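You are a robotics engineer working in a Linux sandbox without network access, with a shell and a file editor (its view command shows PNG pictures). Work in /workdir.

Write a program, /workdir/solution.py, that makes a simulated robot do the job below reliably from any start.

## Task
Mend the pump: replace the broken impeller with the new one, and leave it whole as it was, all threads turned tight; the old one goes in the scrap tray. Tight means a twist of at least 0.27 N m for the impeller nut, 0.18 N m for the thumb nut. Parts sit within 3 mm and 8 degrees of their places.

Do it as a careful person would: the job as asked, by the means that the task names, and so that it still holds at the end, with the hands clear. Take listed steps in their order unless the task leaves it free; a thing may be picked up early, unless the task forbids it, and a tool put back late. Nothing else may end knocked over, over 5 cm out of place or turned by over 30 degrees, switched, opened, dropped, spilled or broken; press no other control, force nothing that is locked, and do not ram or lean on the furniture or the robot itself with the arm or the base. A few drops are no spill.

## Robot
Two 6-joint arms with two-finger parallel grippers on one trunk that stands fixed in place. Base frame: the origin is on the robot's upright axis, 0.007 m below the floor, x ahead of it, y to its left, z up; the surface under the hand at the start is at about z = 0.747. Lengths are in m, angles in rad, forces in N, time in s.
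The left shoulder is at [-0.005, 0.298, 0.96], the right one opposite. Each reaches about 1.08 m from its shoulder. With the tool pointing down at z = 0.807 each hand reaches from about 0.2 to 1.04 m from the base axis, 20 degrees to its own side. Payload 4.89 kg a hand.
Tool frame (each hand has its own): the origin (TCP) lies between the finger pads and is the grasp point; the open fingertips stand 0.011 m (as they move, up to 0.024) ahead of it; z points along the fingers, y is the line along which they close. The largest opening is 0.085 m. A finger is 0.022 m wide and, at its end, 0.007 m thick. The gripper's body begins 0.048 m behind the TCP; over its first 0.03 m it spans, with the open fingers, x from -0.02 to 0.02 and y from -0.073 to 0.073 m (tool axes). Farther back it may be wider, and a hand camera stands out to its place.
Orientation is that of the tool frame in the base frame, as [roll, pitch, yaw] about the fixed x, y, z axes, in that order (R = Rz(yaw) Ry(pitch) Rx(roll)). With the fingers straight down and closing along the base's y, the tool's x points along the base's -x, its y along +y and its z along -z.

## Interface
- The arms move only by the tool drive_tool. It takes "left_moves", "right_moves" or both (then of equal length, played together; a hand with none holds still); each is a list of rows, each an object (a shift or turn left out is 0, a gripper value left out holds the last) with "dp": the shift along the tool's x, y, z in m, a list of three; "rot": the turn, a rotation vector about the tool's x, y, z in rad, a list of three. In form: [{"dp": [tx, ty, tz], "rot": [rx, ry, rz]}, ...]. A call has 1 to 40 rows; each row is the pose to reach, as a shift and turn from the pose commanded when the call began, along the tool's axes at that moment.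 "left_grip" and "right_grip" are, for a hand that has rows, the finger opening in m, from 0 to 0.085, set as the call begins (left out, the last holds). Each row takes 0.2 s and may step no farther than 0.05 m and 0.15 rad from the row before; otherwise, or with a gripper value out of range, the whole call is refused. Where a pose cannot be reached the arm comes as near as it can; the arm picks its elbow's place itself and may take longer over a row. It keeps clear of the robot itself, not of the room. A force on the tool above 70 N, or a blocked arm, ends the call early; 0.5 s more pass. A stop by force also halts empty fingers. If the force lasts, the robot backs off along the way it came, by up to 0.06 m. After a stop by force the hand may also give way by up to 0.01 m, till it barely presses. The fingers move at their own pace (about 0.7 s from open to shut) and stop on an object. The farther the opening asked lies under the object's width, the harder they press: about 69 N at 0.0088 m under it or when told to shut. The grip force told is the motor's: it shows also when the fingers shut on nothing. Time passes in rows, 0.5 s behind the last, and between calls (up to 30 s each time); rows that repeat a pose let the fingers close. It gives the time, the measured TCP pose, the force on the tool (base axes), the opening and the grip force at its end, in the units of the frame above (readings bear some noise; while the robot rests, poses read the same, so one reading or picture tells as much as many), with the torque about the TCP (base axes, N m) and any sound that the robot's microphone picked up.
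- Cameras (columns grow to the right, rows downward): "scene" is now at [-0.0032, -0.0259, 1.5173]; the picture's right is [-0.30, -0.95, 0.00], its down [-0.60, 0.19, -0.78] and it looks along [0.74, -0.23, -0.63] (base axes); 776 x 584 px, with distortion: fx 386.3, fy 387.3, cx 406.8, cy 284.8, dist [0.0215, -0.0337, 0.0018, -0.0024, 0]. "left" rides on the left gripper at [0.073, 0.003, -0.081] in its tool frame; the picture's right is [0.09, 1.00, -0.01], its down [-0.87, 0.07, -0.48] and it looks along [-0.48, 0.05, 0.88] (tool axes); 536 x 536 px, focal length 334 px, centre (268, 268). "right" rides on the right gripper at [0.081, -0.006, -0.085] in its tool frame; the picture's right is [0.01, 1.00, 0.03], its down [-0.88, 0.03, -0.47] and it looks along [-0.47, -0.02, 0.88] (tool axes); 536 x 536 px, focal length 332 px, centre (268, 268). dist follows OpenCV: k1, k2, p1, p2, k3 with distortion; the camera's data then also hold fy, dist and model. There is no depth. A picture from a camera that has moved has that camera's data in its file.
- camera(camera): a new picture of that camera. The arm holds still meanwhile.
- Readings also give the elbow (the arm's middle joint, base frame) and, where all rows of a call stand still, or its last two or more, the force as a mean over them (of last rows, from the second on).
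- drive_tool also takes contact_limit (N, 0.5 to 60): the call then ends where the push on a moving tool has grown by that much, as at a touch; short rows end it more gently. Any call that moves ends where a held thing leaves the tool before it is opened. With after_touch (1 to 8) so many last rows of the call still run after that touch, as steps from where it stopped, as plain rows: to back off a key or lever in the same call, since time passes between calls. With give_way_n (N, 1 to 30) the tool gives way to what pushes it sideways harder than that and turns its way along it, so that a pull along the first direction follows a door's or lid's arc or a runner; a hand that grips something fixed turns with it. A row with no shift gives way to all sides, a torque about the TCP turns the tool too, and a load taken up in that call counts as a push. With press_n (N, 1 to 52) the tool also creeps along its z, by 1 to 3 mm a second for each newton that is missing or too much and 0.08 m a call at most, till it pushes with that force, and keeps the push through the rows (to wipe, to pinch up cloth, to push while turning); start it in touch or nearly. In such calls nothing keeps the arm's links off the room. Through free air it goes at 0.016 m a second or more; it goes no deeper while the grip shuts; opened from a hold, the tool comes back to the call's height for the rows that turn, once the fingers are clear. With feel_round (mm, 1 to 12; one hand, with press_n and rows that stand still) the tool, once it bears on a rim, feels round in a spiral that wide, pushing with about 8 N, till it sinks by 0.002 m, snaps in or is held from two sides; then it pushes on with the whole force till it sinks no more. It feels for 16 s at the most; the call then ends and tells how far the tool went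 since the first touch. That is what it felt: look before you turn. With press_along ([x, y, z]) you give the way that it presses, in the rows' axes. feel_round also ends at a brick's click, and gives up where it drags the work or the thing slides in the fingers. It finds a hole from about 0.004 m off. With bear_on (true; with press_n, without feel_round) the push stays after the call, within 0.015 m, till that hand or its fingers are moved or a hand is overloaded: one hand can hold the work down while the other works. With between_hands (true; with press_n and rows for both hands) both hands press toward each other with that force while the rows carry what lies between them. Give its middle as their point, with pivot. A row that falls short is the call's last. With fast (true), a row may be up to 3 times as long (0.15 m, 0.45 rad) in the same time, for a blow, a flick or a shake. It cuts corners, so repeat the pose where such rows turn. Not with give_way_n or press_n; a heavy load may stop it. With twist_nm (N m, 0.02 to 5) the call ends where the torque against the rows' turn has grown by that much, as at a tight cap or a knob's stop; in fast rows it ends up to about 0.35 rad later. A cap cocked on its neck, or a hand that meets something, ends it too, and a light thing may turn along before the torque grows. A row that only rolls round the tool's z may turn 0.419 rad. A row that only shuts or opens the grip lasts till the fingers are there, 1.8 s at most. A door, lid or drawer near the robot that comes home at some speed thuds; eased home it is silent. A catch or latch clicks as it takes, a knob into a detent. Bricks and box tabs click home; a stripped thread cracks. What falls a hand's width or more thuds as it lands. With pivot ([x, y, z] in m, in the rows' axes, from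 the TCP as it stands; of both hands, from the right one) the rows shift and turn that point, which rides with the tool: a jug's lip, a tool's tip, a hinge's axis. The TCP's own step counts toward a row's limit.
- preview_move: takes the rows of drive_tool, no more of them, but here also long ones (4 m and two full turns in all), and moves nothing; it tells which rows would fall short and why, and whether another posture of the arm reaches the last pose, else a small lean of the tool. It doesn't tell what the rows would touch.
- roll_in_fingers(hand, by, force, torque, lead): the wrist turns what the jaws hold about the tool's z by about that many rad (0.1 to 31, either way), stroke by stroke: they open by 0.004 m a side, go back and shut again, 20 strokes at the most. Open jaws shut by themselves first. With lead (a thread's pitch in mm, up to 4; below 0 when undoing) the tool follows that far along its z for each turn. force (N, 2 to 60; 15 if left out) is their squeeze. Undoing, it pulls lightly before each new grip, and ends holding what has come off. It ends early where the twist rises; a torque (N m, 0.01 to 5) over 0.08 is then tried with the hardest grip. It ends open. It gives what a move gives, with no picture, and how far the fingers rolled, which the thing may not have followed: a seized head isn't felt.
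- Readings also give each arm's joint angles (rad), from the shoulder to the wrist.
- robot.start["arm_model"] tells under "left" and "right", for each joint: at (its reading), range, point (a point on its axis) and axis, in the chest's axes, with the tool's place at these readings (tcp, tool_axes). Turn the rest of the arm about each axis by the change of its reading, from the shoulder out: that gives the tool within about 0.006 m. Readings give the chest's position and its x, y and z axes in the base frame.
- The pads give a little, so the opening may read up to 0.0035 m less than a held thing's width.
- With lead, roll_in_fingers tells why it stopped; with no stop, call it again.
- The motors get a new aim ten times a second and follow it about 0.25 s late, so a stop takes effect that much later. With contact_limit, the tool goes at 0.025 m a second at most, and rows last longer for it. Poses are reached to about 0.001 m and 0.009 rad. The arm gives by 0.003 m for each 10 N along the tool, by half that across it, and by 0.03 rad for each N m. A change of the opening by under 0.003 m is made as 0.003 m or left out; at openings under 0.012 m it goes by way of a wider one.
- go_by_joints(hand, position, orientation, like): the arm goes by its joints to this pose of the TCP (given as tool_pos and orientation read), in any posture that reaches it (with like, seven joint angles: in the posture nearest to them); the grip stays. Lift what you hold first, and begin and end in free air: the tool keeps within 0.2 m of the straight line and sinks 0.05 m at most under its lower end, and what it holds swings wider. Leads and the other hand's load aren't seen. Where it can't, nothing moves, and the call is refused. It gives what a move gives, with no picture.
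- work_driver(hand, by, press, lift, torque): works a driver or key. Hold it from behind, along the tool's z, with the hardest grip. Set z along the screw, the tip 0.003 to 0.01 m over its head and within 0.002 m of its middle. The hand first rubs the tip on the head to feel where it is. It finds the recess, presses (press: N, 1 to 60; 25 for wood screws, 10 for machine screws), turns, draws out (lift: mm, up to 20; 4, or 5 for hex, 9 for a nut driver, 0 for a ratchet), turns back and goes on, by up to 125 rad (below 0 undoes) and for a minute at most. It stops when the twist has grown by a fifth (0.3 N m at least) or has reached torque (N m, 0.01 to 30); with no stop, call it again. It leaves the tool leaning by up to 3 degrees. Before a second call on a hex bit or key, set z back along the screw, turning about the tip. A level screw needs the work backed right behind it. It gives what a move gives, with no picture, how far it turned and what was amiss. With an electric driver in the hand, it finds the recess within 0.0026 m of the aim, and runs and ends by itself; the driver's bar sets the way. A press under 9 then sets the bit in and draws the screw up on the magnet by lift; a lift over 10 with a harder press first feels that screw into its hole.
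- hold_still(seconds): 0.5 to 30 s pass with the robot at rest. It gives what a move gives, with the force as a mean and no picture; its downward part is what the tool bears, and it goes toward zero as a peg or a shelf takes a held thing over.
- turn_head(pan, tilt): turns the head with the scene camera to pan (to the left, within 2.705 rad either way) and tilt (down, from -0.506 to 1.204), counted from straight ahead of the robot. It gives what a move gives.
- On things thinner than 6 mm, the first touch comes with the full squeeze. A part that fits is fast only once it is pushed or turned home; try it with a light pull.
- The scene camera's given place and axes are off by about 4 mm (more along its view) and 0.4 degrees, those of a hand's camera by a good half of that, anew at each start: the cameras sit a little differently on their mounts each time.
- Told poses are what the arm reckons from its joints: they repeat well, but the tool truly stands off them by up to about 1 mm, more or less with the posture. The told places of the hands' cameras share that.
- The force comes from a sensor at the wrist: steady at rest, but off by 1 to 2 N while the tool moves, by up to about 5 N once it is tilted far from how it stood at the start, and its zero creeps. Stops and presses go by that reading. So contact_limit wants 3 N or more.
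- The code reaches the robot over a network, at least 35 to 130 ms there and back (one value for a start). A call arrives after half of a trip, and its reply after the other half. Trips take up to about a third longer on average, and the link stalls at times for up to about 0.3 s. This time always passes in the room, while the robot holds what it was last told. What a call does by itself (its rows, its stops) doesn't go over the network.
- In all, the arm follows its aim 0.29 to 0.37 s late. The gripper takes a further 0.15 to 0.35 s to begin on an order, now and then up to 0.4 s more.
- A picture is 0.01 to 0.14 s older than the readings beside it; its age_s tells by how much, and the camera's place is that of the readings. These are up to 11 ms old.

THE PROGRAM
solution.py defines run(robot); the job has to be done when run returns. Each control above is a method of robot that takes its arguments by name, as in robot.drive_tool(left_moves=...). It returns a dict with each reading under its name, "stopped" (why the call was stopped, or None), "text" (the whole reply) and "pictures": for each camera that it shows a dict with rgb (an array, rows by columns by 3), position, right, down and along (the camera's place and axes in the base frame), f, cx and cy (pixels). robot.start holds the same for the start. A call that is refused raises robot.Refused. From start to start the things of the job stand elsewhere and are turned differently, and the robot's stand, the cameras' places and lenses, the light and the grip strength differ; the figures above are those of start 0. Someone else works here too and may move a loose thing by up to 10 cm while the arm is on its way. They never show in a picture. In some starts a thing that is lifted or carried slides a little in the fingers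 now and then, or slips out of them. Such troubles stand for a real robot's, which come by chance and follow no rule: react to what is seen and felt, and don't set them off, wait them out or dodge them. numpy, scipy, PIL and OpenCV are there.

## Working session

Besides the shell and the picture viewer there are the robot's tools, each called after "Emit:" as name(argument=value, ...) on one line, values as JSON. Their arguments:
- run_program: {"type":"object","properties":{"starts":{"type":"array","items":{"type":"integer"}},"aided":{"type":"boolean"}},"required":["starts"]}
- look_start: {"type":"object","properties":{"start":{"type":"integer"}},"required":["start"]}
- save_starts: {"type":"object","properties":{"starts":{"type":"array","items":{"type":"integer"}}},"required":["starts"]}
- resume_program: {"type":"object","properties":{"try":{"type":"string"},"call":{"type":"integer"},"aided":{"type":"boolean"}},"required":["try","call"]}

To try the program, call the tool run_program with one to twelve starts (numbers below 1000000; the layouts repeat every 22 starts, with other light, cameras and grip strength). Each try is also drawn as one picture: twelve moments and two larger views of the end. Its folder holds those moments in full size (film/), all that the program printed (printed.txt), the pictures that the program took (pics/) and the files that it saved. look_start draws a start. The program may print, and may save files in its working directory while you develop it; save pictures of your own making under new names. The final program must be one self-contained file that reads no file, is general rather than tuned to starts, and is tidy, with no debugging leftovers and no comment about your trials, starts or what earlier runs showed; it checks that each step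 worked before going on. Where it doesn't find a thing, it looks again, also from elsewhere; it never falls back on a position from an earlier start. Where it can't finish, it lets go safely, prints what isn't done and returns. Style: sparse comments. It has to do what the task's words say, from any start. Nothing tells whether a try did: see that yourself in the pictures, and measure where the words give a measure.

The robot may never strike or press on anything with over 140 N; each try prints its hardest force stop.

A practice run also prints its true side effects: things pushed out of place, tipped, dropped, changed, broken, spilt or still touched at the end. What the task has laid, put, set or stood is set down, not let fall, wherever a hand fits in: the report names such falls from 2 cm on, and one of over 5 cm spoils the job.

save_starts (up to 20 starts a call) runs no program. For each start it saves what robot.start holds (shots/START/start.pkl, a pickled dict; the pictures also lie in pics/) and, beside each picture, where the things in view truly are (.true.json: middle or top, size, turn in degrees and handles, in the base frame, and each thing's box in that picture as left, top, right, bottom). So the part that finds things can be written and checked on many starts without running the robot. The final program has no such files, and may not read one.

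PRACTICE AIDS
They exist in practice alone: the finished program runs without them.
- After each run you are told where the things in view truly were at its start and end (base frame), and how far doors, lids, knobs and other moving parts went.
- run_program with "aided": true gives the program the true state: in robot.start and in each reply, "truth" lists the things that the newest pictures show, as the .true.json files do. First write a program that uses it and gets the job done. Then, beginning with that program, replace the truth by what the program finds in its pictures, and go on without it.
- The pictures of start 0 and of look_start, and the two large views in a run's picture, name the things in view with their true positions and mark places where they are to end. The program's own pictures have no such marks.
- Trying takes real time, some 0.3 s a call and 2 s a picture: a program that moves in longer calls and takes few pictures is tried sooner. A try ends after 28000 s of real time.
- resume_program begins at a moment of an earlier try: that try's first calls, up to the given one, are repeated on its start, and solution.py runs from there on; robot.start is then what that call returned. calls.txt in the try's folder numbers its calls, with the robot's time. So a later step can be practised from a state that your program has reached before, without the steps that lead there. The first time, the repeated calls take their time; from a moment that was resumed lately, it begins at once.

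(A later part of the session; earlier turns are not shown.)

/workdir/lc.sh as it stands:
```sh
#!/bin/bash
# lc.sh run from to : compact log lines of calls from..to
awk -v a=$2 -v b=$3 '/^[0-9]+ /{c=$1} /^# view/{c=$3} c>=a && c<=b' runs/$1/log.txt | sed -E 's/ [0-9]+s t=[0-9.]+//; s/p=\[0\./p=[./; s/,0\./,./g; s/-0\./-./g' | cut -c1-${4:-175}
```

Emit:
run_program(starts=[71,72,77,78,80,81,82,83], aided=true)

```text
start 71: the program ran to its end; ended at 1664 s after 871 calls; force stops 0; side effects: none; picture: runs/033_start71/film.png
truly, at the start (base frame, m): spare sump pump middle [0.779, -0.019, 0.817], turned -88.0 degrees; new impeller middle [0.787, -0.249, 0.753], turned 6.0 degrees; intake cover middle [0.769, -0.019, 0.874], turned -88.0 degrees; thumb nut middle [0.767, 0.04, 0.882], turned 151.0 degrees; thumb nut middle [0.771, -0.078, 0.882], turned -88.0 degrees; scrap top [0.813, 0.284, 0.746], turned -106.0 degrees; scrap tray middle [0.813, 0.284, 0.755], turned -106.0 degrees
truly, at the end (base frame, m): 
Hitch: the right arm was stopped.

start 72: the program ran to its end; ended at 858 s after 486 calls; force stops 0; side effects: sp body is still touched; picture: runs/033_start72/film.png
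truly, at the start (base frame, m): spare sump pump middle [0.759, -0.121, 0.819], turned -100.0 degrees; new impeller middle [0.719, -0.348, 0.756], turned -6.0 degrees; intake cover middle [0.75, -0.12, 0.875], turned -100.0 degrees; impeller nut middle [0.75, -0.12, 0.888], turned -100.0 degrees; thumb nut middle [0.761, -0.063, 0.884], turned 95.0 degrees; thumb nut middle [0.74, -0.176, 0.884], turned 120.0 degrees; scrap top [0.844, 0.173, 0.75], turned -93.0 degrees; sump pump leaflet middle [0.911, -0.403, 0.877], turned -102.0 degrees
truly, at the end (base frame, m): spare sump pump middle [0.764, -0.123, 0.819], turned -106.0 degrees; new impeller middle [0.719, -0.348, 0.756], turned -6.0 degrees; impeller washer middle [0.72, -0.05, 0.747], turned -168.0 degrees; intake cover middle [0.501, -0.3, 0.771], turned -69.0 degrees; impeller nut middle [0.473, -0.152, 0.751], turned -112.0 degrees; thumb nut middle [0.54, -0.12, 0.754], turned 81.0 degrees; thumb nut middle [0.573, -0.186, 0.754], turned 111.0 degrees; broken impeller middle [0.845, 0.172, 0.76], turned -125.0 degrees; scrap top [0.844, 0.173, 0.75], turned -93.0 degrees; scrap tray middle [0.844, 0.173, 0.759], turned -93.0 degrees; sump pump leaflet middle [0.911, -0.403, 0.877], turned -102.0 degrees
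Hitch: the fingers missed the cover.

start 77: the program ran to its end; ended at 1603 s after 908 calls; force stops 0; side effects: none; picture: runs/033_start77/film.png
truly, at the start (base frame, m): spare sump pump middle [0.658, -0.206, 0.818], turned -102.0 degrees; new impeller middle [0.615, -0.441, 0.75], turned -18.0 degrees; intake cover middle [0.649, -0.204, 0.877], turned -102.0 degrees; impeller nut middle [0.649, -0.204, 0.893], turned 135.0 degrees; thumb nut middle [0.661, -0.143, 0.885], turned -102.0 degrees; thumb nut middle [0.636, -0.264, 0.886], turned 8.0 degrees; scrap top [0.765, 0.02, 0.742], turned -72.0 degrees; sump pump leaflet middle [0.842, -0.519, 0.87], turned -111.0 degrees
truly, at the end (base frame, m): spare sump pump middle [0.658, -0.206, 0.818], turned -102.0 degrees; new impeller middle [0.615, -0.441, 0.75], turned -18.0 degrees; impeller washer middle [0.478, -0.277, 0.74], turned 53.0 degrees; intake cover middle [0.649, -0.203, 0.877], turned -102.0 degrees; impeller nut middle [0.525, -0.057, 0.745], turned -180.0 degrees; thumb nut middle [0.429, -0.205, 0.748], turned -158.0 degrees; thumb nut middle [0.49, -0.162, 0.748], turned 179.0 degrees; broken impeller middle [0.766, 0.022, 0.753], turned -136.0 degrees; scrap top [0.766, 0.021, 0.742], turned -71.0 degrees; scrap tray middle [0.766, 0.021, 0.751], turned -71.0 degrees

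start 78: the program ran to its end; ended at 855 s after 454 calls; force stops 0; side effects: none; picture: runs/033_start78/film.png
truly, at the start (base frame, m): spare sump pump middle [0.721, 0.025, 0.814], turned -91.0 degrees; new impeller middle [0.716, -0.205, 0.747], turned 3.0 degrees; intake cover middle [0.711, 0.025, 0.873], turned -91.0 degrees; impeller nut middle [0.711, 0.025, 0.888], turned -27.0 degrees; thumb nut middle [0.712, 0.086, 0.881], turned -10.0 degrees; thumb nut middle [0.71, -0.037, 0.881], turned -91.0 degrees; scrap top [0.766, 0.324, 0.74], turned -108.0 degrees; scrap tray middle [0.766, 0.324, 0.75], turned -108.0 degrees
truly, at the end (base frame, m): spare sump pump middle [0.721, 0.026, 0.814], turned -92.0 degrees; shaft seal middle [0.711, 0.026, 0.853], turned -92.0 degrees; new impeller middle [0.716, -0.205, 0.747], turned 3.0 degrees; impeller washer middle [0.436, -0.011, 0.737], turned -22.0 degrees; intake cover middle [0.507, 0.235, 0.762], turned -12.0 degrees; impeller nut middle [0.441, 0.07, 0.742], turned 47.0 degrees; thumb nut middle [0.501, 0.025, 0.745], turned 32.0 degrees; thumb nut middle [0.523, 0.099, 0.745], turned 18.0 degrees; broken impeller middle [0.56, 0.445, 0.747], turned -34.0 degrees; scrap top [0.766, 0.324, 0.74], turned -108.0 degrees; scrap tray middle [0.766, 0.324, 0.75], turned -108.0 degrees
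Hitch: the thumb nut slipped out of the fingers.
Hitch: the left arm was stopped.
Hitch: the left arm was stopped.
Hitch: the left arm was stopped.
Hitch: the broken impeller slipped out of the fingers.
Hitch: the left arm was stopped.

start 80: the program ran to its end; ended at 1071 s after 647 calls; force stops 0; side effects: none; picture: runs/033_start80/film.png
truly, at the start (base frame, m): spare sump pump middle [0.704, -0.061, 0.813], turned -88.0 degrees; new impeller middle [0.74, -0.252, 0.747], turned -82.0 degrees; intake cover middle [0.694, -0.062, 0.87], turned -88.0 degrees; impeller nut middle [0.694, -0.062, 0.884], turned -88.0 degrees; thumb nut middle [0.692, -0.001, 0.879], turned -4.0 degrees; thumb nut middle [0.696, -0.122, 0.88], turned -132.0 degrees; scrap top [0.759, 0.218, 0.74], turned -118.0 degrees; scrap tray middle [0.759, 0.218, 0.749], turned -118.0 degrees
truly, at the end (base frame, m): spare sump pump middle [0.704, -0.061, 0.813], turned -87.0 degrees; shaft seal middle [0.694, -0.062, 0.852], turned -87.0 degrees; new impeller middle [0.74, -0.251, 0.747], turned -83.0 degrees; impeller washer middle [0.725, -0.216, 0.737], turned -62.0 degrees; intake cover middle [0.459, -0.374, 0.762], turned -49.0 degrees; impeller nut middle [0.457, 0.115, 0.742], turned 88.0 degrees; thumb nut middle [0.599, 0.0, 0.745], turned -83.0 degrees; thumb nut middle [0.537, -0.113, 0.745], turned -94.0 degrees; broken impeller middle [0.76, 0.217, 0.751], turned 171.0 degrees; scrap top [0.759, 0.218, 0.74], turned -118.0 degrees; sump pump leaflet middle [0.893, -0.341, 0.863], turned -88.0 degrees; scrap tray middle [0.759, 0.218, 0.749], turned -118.0 degrees
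Hitch: the right arm was stopped.

start 81: the program ran to its end; ended at 1327 s after 729 calls; force stops 0; side effects: none; picture: runs/033_start81/film.png
truly, at the start (base frame, m): spare sump pump middle [0.742, 0.161, 0.809], turned -81.0 degrees; new impeller middle [0.783, -0.073, 0.746], turned 12.0 degrees; intake cover middle [0.733, 0.159, 0.864], turned -81.0 degrees; impeller nut middle [0.733, 0.159, 0.879], turned 64.0 degrees; thumb nut middle [0.724, 0.216, 0.872], turned -81.0 degrees; thumb nut middle [0.742, 0.103, 0.872], turned -81.0 degrees; scrap top [0.761, 0.44, 0.74], turned -74.0 degrees; scrap tray middle [0.761, 0.44, 0.749], turned -74.0 degrees
truly, at the end (base frame, m): spare sump pump middle [0.741, 0.161, 0.809], turned -82.0 degrees; new impeller middle [0.783, -0.073, 0.746], turned 12.0 degrees; thumb nut middle [0.616, -0.176, 0.744], turned 25.0 degrees; broken impeller middle [0.762, 0.442, 0.75], turned 75.0 degrees
While letting go: the left arm fell short.

start 82: the program ran to its end; ended at 857 s after 455 calls; force stops 0; side effects: none; picture: runs/033_start82/film.png
truly, at the start (base frame, m): spare sump pump middle [0.717, 0.077, 0.82], turned -81.0 degrees; new impeller middle [0.754, -0.149, 0.754], turned 10.0 degrees; intake cover middle [0.707, 0.076, 0.877], turned -81.0 degrees; impeller nut middle [0.707, 0.076, 0.891], turned -81.0 degrees; thumb nut middle [0.698, 0.135, 0.887], turned -130.0 degrees; thumb nut middle [0.716, 0.016, 0.887], turned -12.0 degrees; scrap top [0.707, 0.304, 0.747], turned -87.0 degrees; scrap tray middle [0.707, 0.304, 0.756], turned -87.0 degrees
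truly, at the end (base frame, m): spare sump pump middle [0.716, 0.077, 0.82], turned -81.0 degrees; new impeller middle [0.754, -0.149, 0.754], turned 10.0 degrees; thumb nut middle [0.496, 0.079, 0.752], turned -88.0 degrees; broken impeller middle [0.5, -0.175, 0.754], turned -68.0 degrees
Hitch: the left arm was stopped.
Hitch: the left arm was stopped.
While letting go: the broken impeller slipped out of the fingers.
Hitch: the left arm was stopped.
Hitch: the left arm was stopped.
Hitch: the left arm was stopped.

start 83: the program ran to its end; ended at 1195 s after 656 calls; force stops 1, the hardest at 76 N; side effects: sp washer was dropped, not set down; picture: runs/033_start83/film.png
truly, at the start (base frame, m): spare sump pump middle [0.739, -0.17, 0.824], turned -100.0 degrees; new impeller middle [0.733, -0.346, 0.759], turned -11.0 degrees; intake cover middle [0.73, -0.169, 0.881], turned -100.0 degrees; thumb nut middle [0.741, -0.11, 0.889], turned -100.0 degrees; thumb nut middle [0.719, -0.227, 0.89], turned 39.0 degrees; scrap top [0.804, 0.147, 0.752], turned -100.0 degrees; scrap tray middle [0.804, 0.147, 0.761], turned -100.0 degrees
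truly, at the end (base frame, m): spare sump pump middle [0.74, -0.17, 0.824], turned -100.0 degrees; shaft seal middle [0.73, -0.169, 0.862], turned -100.0 degrees; new impeller middle [0.733, -0.346, 0.759], turned -11.0 degrees; impeller washer middle [0.757, -0.077, 0.76], turned -130.0 degrees; intake cover middle [0.568, -0.325, 0.774], turned -74.0 degrees; impeller nut middle [0.451, -0.114, 0.754], turned -68.0 degrees; thumb nut middle [0.52, -0.17, 0.757], turned -86.0 degrees; thumb nut middle [0.455, -0.203, 0.757], turned 58.0 degrees; broken impeller middle [0.805, 0.146, 0.763], turned 158.0 degrees; scrap top [0.804, 0.147, 0.752], turned -100.0 degrees; sump pump leaflet middle [0.972, -0.46, 0.871], turned -90.0 degrees
Hitch: the right arm was stopped.
```

```bash
cd /workdir && python3 dr.py '033_*' | cut -c1-520; grep -h -B2 "HITCH.*\(stopped\|short\)" runs/033_*/log.txt | grep -v "^--\|HITCH" | cut -c1-190 | head -36
```

```text
== 033_start71

cover 247: 253[0,79,399|0,1,-1] 293[0,81,408|0,0,-1] READY
broken impeller 293: 317[0,90,210|0,1,1] (328 the right forearm leant on something, up to 49 N) (328 hardest press of base, trunk or arm so far: 32 N) <328 the right arm was stopped> 341[0,95,234|0,1,1] 346[0,94,227|0,0,-1] 372[0,95,233|0,1,0] 377[0,94,224|0,2,2] READY
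washer 395: (396 hardest press of base, trunk or arm so far: 32 N) 402[0,97,101|0,1,-0] thud413 423[0,100,106|0,1,-1] 428[0,97,100|0,1,1] way(9.0,0.0,0.00,0.00) 444[0,95,96|0,1,-0] READY
impeller nut 444: (445 hardest press of base, trunk or arm so far: 32 N) 450[0,100,110|0,1,0] thud461 470[174,93,139|180,0,-1] 475[179,87,127|180,0,-2] way(2.1,2.5,0.50,-1.00) <484 the fingers landed on the impeller nut> 496[168,95,142|180,0,-2] 501[179,87,129|180,1,0] way(2.1,2.5,0.50,-1.00) <506 the fingers landed on the impeller nut> 518[167,95,141|180,0,-3] 523[179,88,129|180,1,-0] way(2.1,2.3,0.50,-1.00) 548[90,91,95|90,1,2] 553[90,94,100|90,1,4] way(0.7,-0.7,0.38,-1.00) 578[0,100,110|0,1,-1] 583[0,99,109|0,2,
washer 583: (584 hardest press of base, trunk or arm so far: 32 N) 589[0,98,102|0,1,-1] thud598 610[176,97,100|180,1,-2] 615[0,98,101|180,2,1] way(0.6,2.1,0.00,0.00) 630[0,97,100|180,1,0] way(0.0,0.3,0.00,0.00) 649[0,97,101] READY
cover 649: (650 hardest press of base, trunk or arm so far: 32 N) 654[0,79,394|0,0,-1] 658[0,79,394|0,0,-1] 676[90,26,0|27,47,-60] 680[30,60,134|27,2,8] 684[29,63,169|27,4,-0] way(0.1,-0.7,0.12,-0.38) 703[0,86,482] 707[0,79,402] READY
thumb nut 730: (731 hardest press of base, trunk or arm so far: 32 N) 735[0,92,99] thud745 755[89,85,100] 760[90,91,95] way(0.5,0.3,0.50,-1.00) 782[0,99,114] 787[1,90,95] READY
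thumb nut 787: (788 hardest press of base, trunk or arm so far: 32 N) 792[0,92,100] thud800 809[15,16,0] 813[178,93,149] 818[179,89,140] way(2.1,1.0,0.50,-1.00) 839[91,97,114] 844[91,91,98] way(0.7,-0.8,0.38,-1.00) 866[0,100,115] 871[2,92,99] READY
== 033_start72

cover 262: 267[0,80,404|0,0,-2] <273 the fingers missed the cover> 278[0,83,359|0,1,-2] 282[0,81,413|0,0,-2] 319[0,78,388|0,0,-2] READY
broken impeller 319: 345[0,96,232|0,1,-2] 371[1,93,221|0,1,-3] 376[0,89,204|0,0,1] READY
washer 393: 400[0,89,84|0,1,-0] thud410 420[0,70,48|180,297,-12] 425[92,52,0|180,358,-3] 430[4,98,95|180,1,2] 435[0,92,90|180,0,0] way(7.7,-0.8,0.00,0.00) <444 the fingers missed the washer> 457[0,93,92|180,0,-1] way(7.5,-0.5,0.00,0.00) <466 the fingers missed the washer> 479[0,92,91] way(8.2,-0.5,0.00,0.00) <485 the fingers missed the washer>
== 033_start77

cover 232: 238[0,78,385|0,1,-2] 277[0,77,371|0,0,-2] READY
broken impeller 277: 300[0,95,229|0,0,-0] 325[0,96,237|0,1,-5] 330[1,94,224|0,1,-1] READY
washer 347: 353[0,97,100|0,1,-2] thud361 371[0,96,99|0,0,1] 376[178,94,95|0,1,-2] way(3.5,-0.5,0.00,0.00) <382 the fingers missed the washer> 395[0,93,92|0,0,-1] way(4.5,-0.5,0.00,0.00) <402 the fingers missed the washer> 415[0,89,85|0,1,-1] way(5.9,-0.5,0.00,0.00) 430[0,95,96|0,0,-1] way(0.0,0.0,0.00,0.00) 452[0,95,97|0,0,-0] READY
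impeller nut 452: 458[0,100,111|0,0,-1] thud466 475[0,99,109|0,2,-3] 480[0,100,110|0,0,-1] READY
washer 480: 486[0,98,101|0,0,-0] thud494 504[159,90,73|0,1,-7] 510[0,97,100|0,2,0] way(6.7,1.6,0.00,0.00) <519 the fingers missed the washer> 533[0,94,95|0,1,-2] way(8.2,1.3,0.00,0.00) 548[0,96,99|0,1,1] way(0.0,0.0,0.00,0.00) 570[0,98,103|0,1,-1] READY
cover 570: 575[0,76,366|0,0,-2] 593[28,78,336|27,0,12] 597[27,83,382|27,1,12] way(0.1,-0.6,0.12,-0.38) 619[0,88,507|0,0,-2] 623[0,78,380|0,0,-2] READY
thumb nut 645: 650[0,98,111|0,1,0] 670[180,93,152] 675[179,88,135] way(2.7,0.4,0.00,-1.00) 696[179,90,141|180,1,-2] 701[179,85,124|180,1,0] way(2.0,-1.0,-1.00,0.50) 723[90,89,110|90,1,4] 728[90,83,92|90,1,4] way(0.9,0.2,-0.38,0.50) <742 the right arm fell short> 761[90,87,103|90,1,3] 766[91,82,91|90,1,4] way(0.9,0.0,-0.38,0.50) 786[48,96,112|47,1,5] 791[48,96,114|47,0,6] way(0.2,0.2,-0.25,0.50) <804 the right arm fell short> 823[4,100,114|0,1,1] 828[0,94,104|0,0,-0] READY
thumb nut 828: 833[0,94,103|0,0,-0] 851[92,90,97|90,1,6] 856[91,98,97|90,1,4] way(2.2,1.6,0.25,0.25) 877[91,90,97|90,0,3] 882[91,93,104|90,1,6] way(0.7,-0.8,0.38,-1.00) 903[1,100,116|0,0,1] 908[1,91,98|0,1,-2] READY
== 033_start78

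cover 249: 254[0,76,356|0,0,-1] 291[0,74,333|0,0,-1] READY
broken impeller 291: 317[0,90,206|0,0,1] (331 the left forearm leant on something, up to 48 N) <331 the left arm was stopped> 344[1,97,237|0,0,1] 349[0,93,222|0,1,1] (357 the left forearm leant on something, up to 134 N) (357 hardest press of base, trunk or arm so far: 126 N) <357 the left arm was stopped> 370[0,96,233|0,0,-1] 375[0,92,214|0,1,2] (389 the left forearm leant on something, up to 46 N) <389 the left arm was stopped> 402[0,97,240|0,0,-1] 407[0,92,215|0,1,2] <421 the broken impeller slipped out of the f
== 033_start80

cover 233: 238[0,80,410|0,0,-1] 277[0,81,414|0,1,-1] READY
broken impeller 277: 300[0,92,215|0,1,1] (314 the right forearm leant on something, up to 78 N) (314 hardest press of base, trunk or arm so far: 47 N) <314 the right arm was stopped> (315 the right forearm leant on something, up to 6 N) 327[1,96,235|0,0,-0] 332[0,91,212|0,1,-0] 358[0,91,214|0,3,4] 363[0,90,206|0,3,3] way(0.0,0.0,0.00,0.00) READY
washer 384: (385 hardest press of base, trunk or arm so far: 47 N) 391[0,93,92|0,1,2] thud399 409[0,99,104|0,0,2] 414[179,94,94|0,0,0] way(9.4,0.0,0.00,0.00) 430[0,92,91|0,1,0] way(0.0,0.3,0.00,0.00) <437 the washer slipped out of the fingers> 449[0,100,106|0,1,-1] 454[180,95,97|0,0,0] way(0.0,0.3,0.00,0.00) 476[0,94,95|0,1,1] READY
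impeller nut 476: (477 hardest press of base, trunk or arm so far: 47 N) 482[0,100,110|0,1,1] thud493 502[0,94,99|0,1,-1] 507[1,98,107|0,0,1] way(1.9,2.9,-0.88,-0.88) 533[0,97,104|0,1,0] READY
washer 533: (534 hardest press of base, trunk or arm so far: 47 N) 538[0,90,86|0,1,1] thud547 557[0,80,63|0,1,-1] 563[0,97,100|0,1,0] way(8.6,-0.5,0.00,0.00) 577[0,93,92|0,1,1] 583[0,97,100|0,1,0] way(6.2,1.6,0.00,0.00) 599[0,97,100|0,1,0] way(0.0,0.0,0.00,0.00) <607 the fingers landed on the washer> 619[0,98,102|0,1,0] way(0.0,0.0,0.00,0.00) <625 the fingers landed on the washer> 637[0,97,100|0,1,1] way(0.0,0.0,0.00,0.00) <646 the fingers landed on the washer>
== 033_start81

cover 236: 241[0,73,332|0,0,-1] 281[0,74,330|0,0,-1] READY
broken impeller 281: 304[0,88,198|0,2,2] 328[0,93,223|0,1,-0] 333[0,93,224|0,1,0] READY
washer 354: 359[0,86,79|0,1,1] thud367 377[0,100,105|180,1,-0] 382[0,94,94|180,1,0] READY
impeller nut 382: 388[0,99,108|0,1,0] thud399 409[172,98,151] 414[178,88,130] way(2.2,0.5,0.50,-1.00) 436[17,100,102] 441[1,98,106] READY
washer 441: 447[0,88,83] 453[0,93,92] thud463 475[0,79,65|180,2,-6] 480[2,91,89|180,2,-3] way(9.1,-0.8,0.00,0.00) <489 the left arm fell short> 502[0,86,80] 508[0,87,82] way(1.7,2.1,0.00,0.00) <520 the left arm fell short> 533[0,92,91|180,1,1] 539[0,85,76|180,1,0] way(0.1,1.6,0.00,0.00) 559[0,93,92|180,1,0] READY
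cover 559: 565[0,77,362|0,0,-1] 583[31,65,192|27,2,0] 587[32,64,166|27,2,2] way(0.1,-0.1,0.25,-0.25) 607[0,79,406|0,0,-2] 611[1,75,351|0,0,-1] READY
thumb nut 637: 642[0,94,103|0,1,0] 661[28,84,81|28,1,6] 665[28,93,94|28,1,5] way(0.1,1.5,0.12,-0.38) 685[3,100,115|0,1,-0] 690[0,96,108|0,1,-0] READY
thumb nut 690: 695[0,96,108|0,1,0] thud703 712[145,6,0|0,446,46] 716[113,13,0|0,210,0] 724[1,98,111|0,1,-1] 729[1,96,107|0,1,0] READY
== 033_start82

cover 246: 252[0,77,371|0,1,-1] 292[0,79,385|0,0,-1] READY
broken impeller 292: 315[0,96,234|0,1,-0] (327 the left forearm leant on something, up to 59 N) (327 hardest press of base, trunk or arm so far: 39 N) <327 the left arm was stopped> (328 the left forearm leant on something, up to 18 N) 340[0,96,236|0,1,-0] 345[0,96,234|0,0,-0] (358 the left forearm leant on something, up to 49 N) <358 the left arm was stopped> thud362 367[0,97,239|0,0,2] 372[0,93,223|0,1,1] (384 the left forearm leant on something, up to 56 N) (384 hardest press of base, trunk or arm so far: 43 N) 
== 033_start83

cover 249: 254[0,80,406|0,0,-0] 296[0,78,383|0,1,-0] READY
broken impeller 296: 320[0,94,226|0,1,1] (331 the right forearm leant on something, up to 48 N) (331 hardest press of base, trunk or arm so far: 36 N) <331 the right arm was stopped> (332 the right forearm leant on something, up to 15 N) 344[0,96,235|0,1,0] 349[0,94,224|0,1,0] 372[0,94,229|0,1,2] 377[1,96,233|0,1,-0] READY
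washer 394: (395 hardest press of base, trunk or arm so far: 36 N) 401[0,93,92|0,0,1] thud409 419[0,100,106|0,1,3] 424[178,97,100|0,1,-0] way(6.1,0.0,0.00,0.00) 439[0,96,98|0,0,1] READY
impeller nut 439: (440 hardest press of base, trunk or arm so far: 36 N) 445[0,99,108|0,1,0] thud456 465[0,99,109|0,1,2] 470[0,98,107|0,0,1] way(2.4,0.0,0.38,0.38) 491[0,98,107|0,0,2] READY
washer 491: (492 hardest press of base, trunk or arm so far: 36 N) 497[0,95,96|0,0,1] thud505 515[60,10,0|90,243,14] 519[155,73,36|90,158,100] 523[120,70,18|90,88,-1] 529[112,77,0|90,135,35] 537[147,71,30|90,86,-4] 543[0,71,29|90,96,8] way(13.2,-0.3,0.00,0.00) <546 the right arm was stopped> 559[0,73,42|90,266,-1] 565[133,55,0|90,149,7] 570[0,76,55|90,150,-2] 575[60,52,0|90,258,2] 583[0,75,49|90,152,2] 589[15,65,0|90,252,8] 597[65,69,0|90,152,6] 606[137,29,0|90,193,-22] 611[45,0,0|90,101,30] 615[148,77,30|90,140,30
      > hardest press of base, trunk or arm so far: 32 N
      > stopped in row 5 (right hand): the arm was blocked (forearm on something outside); the commanded pose is now the measured one
742 2155s t=1322.6 set_down.travel.go r p=[0.4242,-0.3365,0.86] e=[5,4,622] z=[479,4] roll=-0.19 F=[-0.5,0.1,-0.1] Tz=0.01 g=0.024 gf=37.2
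      > right hand out of reach, approached as far as the arm can: row 4 (row 4: the arm would meet the robot's body; short by 0.03 m and 0.0 rad)
804 2285s t=1424.9 set_down.travel.go r p=[0.428,-0.3399,0.8542] e=[-3,1,562] z=[482,3] roll=-0.20 F=[-0.2,0.2,-1.2] Tz=0.0 g=0.024 gf=37.0
      > right hand out of reach, approached as far as the arm can: row 4 (row 4: the arm would meet the robot's body; short by 0.022 m and 0.0 rad)
      > the left forearm leant on something, up to 48 N
      > stopped in row 5 (left hand): the arm was blocked (forearm on something outside); the commanded pose is now the measured one
      > hardest press of base, trunk or arm so far: 126 N
      > stopped in row 5 (left hand): the arm was blocked (forearm on something outside); the commanded pose is now the measured one
      > hardest press of base, trunk or arm so far: 126 N
      > stopped in row 5 (left hand): the arm was blocked (forearm on something outside); the commanded pose is now the measured one
      > hardest press of base, trunk or arm so far: 126 N
      > stopped in row 5 (left hand): the arm was blocked (forearm on something outside); the commanded pose is now the measured one
      > hardest press of base, trunk or arm so far: 47 N
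      > stopped in row 5 (right hand): the arm was blocked (forearm on something outside); the commanded pose is now the measured one
488 1483s t=860.5 release.grip.work l p=[0.8427,0.1235,0.7617] e=[-150,264,-2] z=[-213,374] roll=-2.43 F=[1.2,-1.3,-0.5] Tz=-0.03 g=0.034 gf=0.1
489 1485s t=862.0 drag_clear.withdraw.go l p=[0.8412,0.1238,0.7914] e=[-165,267,-5] z=[-210,374] roll=-2.43 F=[1.4,-0.1,-1.4] Tz=0.02 g=0.034 gf=0.0
519 1534s t=905.2 release.grip.work l p=[0.8486,0.0913,0.7615] e=[-87,264,-3] z=[-113,417] roll=-2.22 F=[0.7,-0.4,-0.8] Tz=-0.01 g=0.0351 gf=0.0
520 1535s t=906.6 drag_clear.withdraw.go l p=[0.8475,0.092,0.7913] e=[-98,271,-5] z=[-109,416] roll=-2.22 F=[2.2,-0.7,-1.7] Tz=0.05 g=0.0351 gf=0.1
      > hardest press of base, trunk or arm so far: 39 N
      > stopped in row 5 (left hand): the arm was blocked (forearm on something outside); the commanded pose is now the measured one
      > hardest press of base, trunk or arm so far: 39 N
      > stopped in row 5 (left hand): the arm was blocked (forearm on something outside); the commanded pose is now the measured one
      > hardest press of base, trunk or arm so far: 43 N
      > stopped in row 5 (left hand): the arm was blocked (forearm on something outside); the commanded pose is now the measured one
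      > hardest press of base, trunk or arm so far: 43 N
      > stopped in row 5 (left hand): the arm was blocked (forearm on something outside); the commanded pose is now the measured one
      > hardest press of base, trunk or arm so far: 43 N
      > stopped in row 5 (left hand): the arm was blocked (forearm on something outside); the commanded pose is now the measured one
      > hardest press of base, trunk or arm so far: 36 N
      > stopped in row 5 (right hand): the arm was blocked (forearm on something outside); the commanded pose is now the measured one
      > hardest press of base, trunk or arm so far: 36 N
      > stopped in row 4 (right hand): the force on the tool passed its limit at 76 N (the readings are from after the stop); the commanded pose is now the measured one
```

```bash
cd /workdir && ./lc.sh 033_start72 441 444 170 | cut -c1-150; ./lc.sh 033_start72 464 466 170| cut -c1-150; ./lc.sh 033_start77 380 382 170| cut -c1-150; ./lc.sh 033_start77 400 402 170| cut -c1-150; ./lc.sh 033_start77 419 421 170| cut -c1-150; ./lc.sh 033_start77 517 519 170| cut -c1-150; ./lc.sh 033_start83 544 546 170| cut -c1-150;  grep -h "^# touch" runs/033_start{72,77}/log.txt | tr '\n' ' '; grep -h "cand washer" runs/033_start77/log.txt | sed -n '3,5p;11p' | sed 's/.*\]\] //';  grep -h "cand washer" runs/033_start72/log.txt | sed -n '5,7p' | sed 's/.*\]\] //'
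```

```text
441 clasp.settle.go r p=[.7049,-.0431,.7812] e=[-5,3,3] z=[377,-216] roll=0.94 F=[0.9,.5,.6] Tz=-.04 g=0.0332 gf=0.0
442 clasp.settle.go r p=[.7059,-.0433,.7804] e=[5,1,-5] z=[377,-216] roll=0.94 F=[1.0,.5,.6] Tz=-.03 g=0.0332 gf=0.0
443 drag_clear.clasp.go r p=[.7092,-.0459,.7714] e=[-2,-2,0] z=[377,-216] roll=0.94 F=[0.8,.1,.6] Tz=0.0 g=0.0332 gf=0.0
      > stopped in row 12 (right hand): the force on the tool changed by as much as was asked; the commanded pose now lies on the row's line, as far a
444 clasp.grip.work r p=[.7096,-.0451,.7749] e=[0,0,0] z=[375,-216] roll=0.94 F=[0.2,.4,.4] Tz=-.02 g=0.0164 gf=0.1
      > stopped in row 1 (right hand): the held thing left the tool; the commanded pose is now the measured one
# HITCH the fingers missed the washer
464 clasp.settle.go r p=[.7082,-.0437,.7811] e=[6,-3,2] z=[378,-215] roll=0.94 F=[0.5,.5,.1] Tz=-.04 g=0.0324 gf=0.1
465 drag_clear.clasp.go r p=[.7117,-.046,.7712] e=[-1,-2,0] z=[377,-217] roll=0.93 F=[1.2,-.1,1.1] Tz=0.0 g=0.0324 gf=0.1
      > stopped in row 12 (right hand): the force on the tool changed by as much as was asked; the commanded pose now lies on the row's line, as far a
466 clasp.grip.work r p=[.7118,-.045,.7747] e=[0,0,0] z=[378,-221] roll=0.94 F=[1.1,.1,1.6] Tz=-.01 g=0.0172 gf=0.2
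      > stopped in row 1 (right hand): the held thing left the tool; the commanded pose is now the measured one
# HITCH the fingers missed the washer
380 drag_clear.clasp.go r p=[.5881,-.1167,.7733] e=[-1,3,-1] z=[376,-221] roll=0.92 F=[-.8,.2,1.0] Tz=0.01 g=0.034 gf=0.0
381 drag_clear.clasp.go r p=[.5925,-.12,.7634] e=[1,-6,2] z=[377,-217] roll=0.90 F=[-.6,1.3,.7] Tz=-.05 g=0.034 gf=0.0
      > stopped in row 13 (right hand): the force on the tool changed by as much as was asked; the commanded pose now lies on the row's line, as far a
382 clasp.grip.work r p=[.5924,-.1193,.7669] e=[0,1,37] z=[385,-215] roll=0.91 F=[-.1,-.2,7.3] Tz=-.05 g=0.016 gf=0.0
# HITCH the fingers missed the washer
400 clasp.settle.go r p=[.5921,-.1189,.7734] e=[3,1,0] z=[378,-220] roll=0.91 F=[-.6,.3,.2] Tz=-.01 g=0.034 gf=0.1
401 drag_clear.clasp.go r p=[.596,-.1222,.7634] e=[-1,-8,1] z=[378,-220] roll=0.90 F=[-.3,1.3,.2] Tz=-.04 g=0.034 gf=0.1
      > stopped in row 11 (right hand): the force on the tool changed by as much as was asked; the commanded pose now lies on the row's line, as far a
402 clasp.grip.work r p=[.5961,-.121,.766] e=[0,4,27] z=[378,-220] roll=0.90 F=[-1.3,.2,6.4] Tz=-.01 g=0.0188 gf=2.1
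# HITCH the fingers missed the washer
419 drag_clear.clasp.go r p=[.5953,-.1239,.7731] e=[0,-2,-3] z=[416,-112] roll=0.61 F=[0.2,.1,.0] Tz=-.02 g=0.034 gf=0.1
420 drag_clear.clasp.go r p=[.5997,-.1244,.7636] e=[-1,5,-1] z=[417,-113] roll=0.60 F=[-.4,.5,-.3] Tz=-.03 g=0.034 gf=0.1
      > stopped in row 11 (right hand): the force on the tool changed by as much as was asked; the commanded pose now lies on the row's line, as far a
421 clasp.grip.work r p=[.5994,-.1244,.7643] e=[-4,5,6] z=[417,-113] roll=0.60 F=[0.5,.1,2.3] Tz=-.01 g=0.024 gf=35.7
517 clasp.settle.go r p=[.6651,-.3057,.7734] e=[0,5,0] z=[-116,419] roll=-2.07 F=[-.5,-1.7,-.6] Tz=-.02 g=0.0344 gf=0.1
518 drag_clear.clasp.go r p=[.6639,-.3017,.7637] e=[0,-1,0] z=[-116,419] roll=-2.06 F=[-.2,-2.4,.3] Tz=0.03 g=0.0344 gf=0.0
      > stopped in row 11 (right hand): the force on the tool changed by as much as was asked; the commanded pose now lies on the row's line, as far a
519 clasp.grip.work r p=[.6644,-.302,.7658] e=[5,-4,21] z=[-112,420] roll=-2.07 F=[-.2,-2.9,5.4] Tz=0.01 g=0.0192 gf=2.2
# HITCH the fingers missed the washer
544 close_in.travel.go r p=[.6525,-.1752,.9618] e=[-3,-1,-4] z=[84,-59] roll=0.81 F=[0.7,-.2,.8] Tz=-.02 g=0.0552 gf=0.1
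      > hardest press of base, trunk or arm so far: 36 N
545 close_in.travel.go r p=[.6695,-.1413,.9623] e=[5,1,1] z=[419,-110] roll=0.53 F=[0.9,-1.0,1.0] Tz=0.06 g=0.0365 gf=0.1
      > hardest press of base, trunk or arm so far: 36 N
546 close_in.travel.go r p=[.6691,-.1411,.8736] e=[0,3,0] z=[417,-113] roll=0.53 F=[-2.8,-.2,4.0] Tz=-.01 g=0.0365 gf=0.9
      > hardest press of base, trunk or arm so far: 36 N
      > stopped in row 4 (right hand): the force on the tool passed its limit at 76 N (the readings are from after the stop); the commanded pose is no
# HITCH the right arm was stopped
# touch 745.6 # touch 899.1 # touch 738.0 # touch 902.8 [595.5,-121.2,736.7] [0.016,-0.036,-0.999]
[598.9,-123.0,737.7] [0.000,0.000,1.000]
[602.6,-125.6,738.2] [0.000,0.000,1.000]
[661.3,-292.4,737.2] [0.000,0.000,1.000]
[711.9,-47.1,746.2] [0.000,0.000,1.000]
[714.9,-47.6,744.6] [0.000,0.000,1.000]
[716.8,-49.3,744.7] [0.000,0.000,1.000]
```

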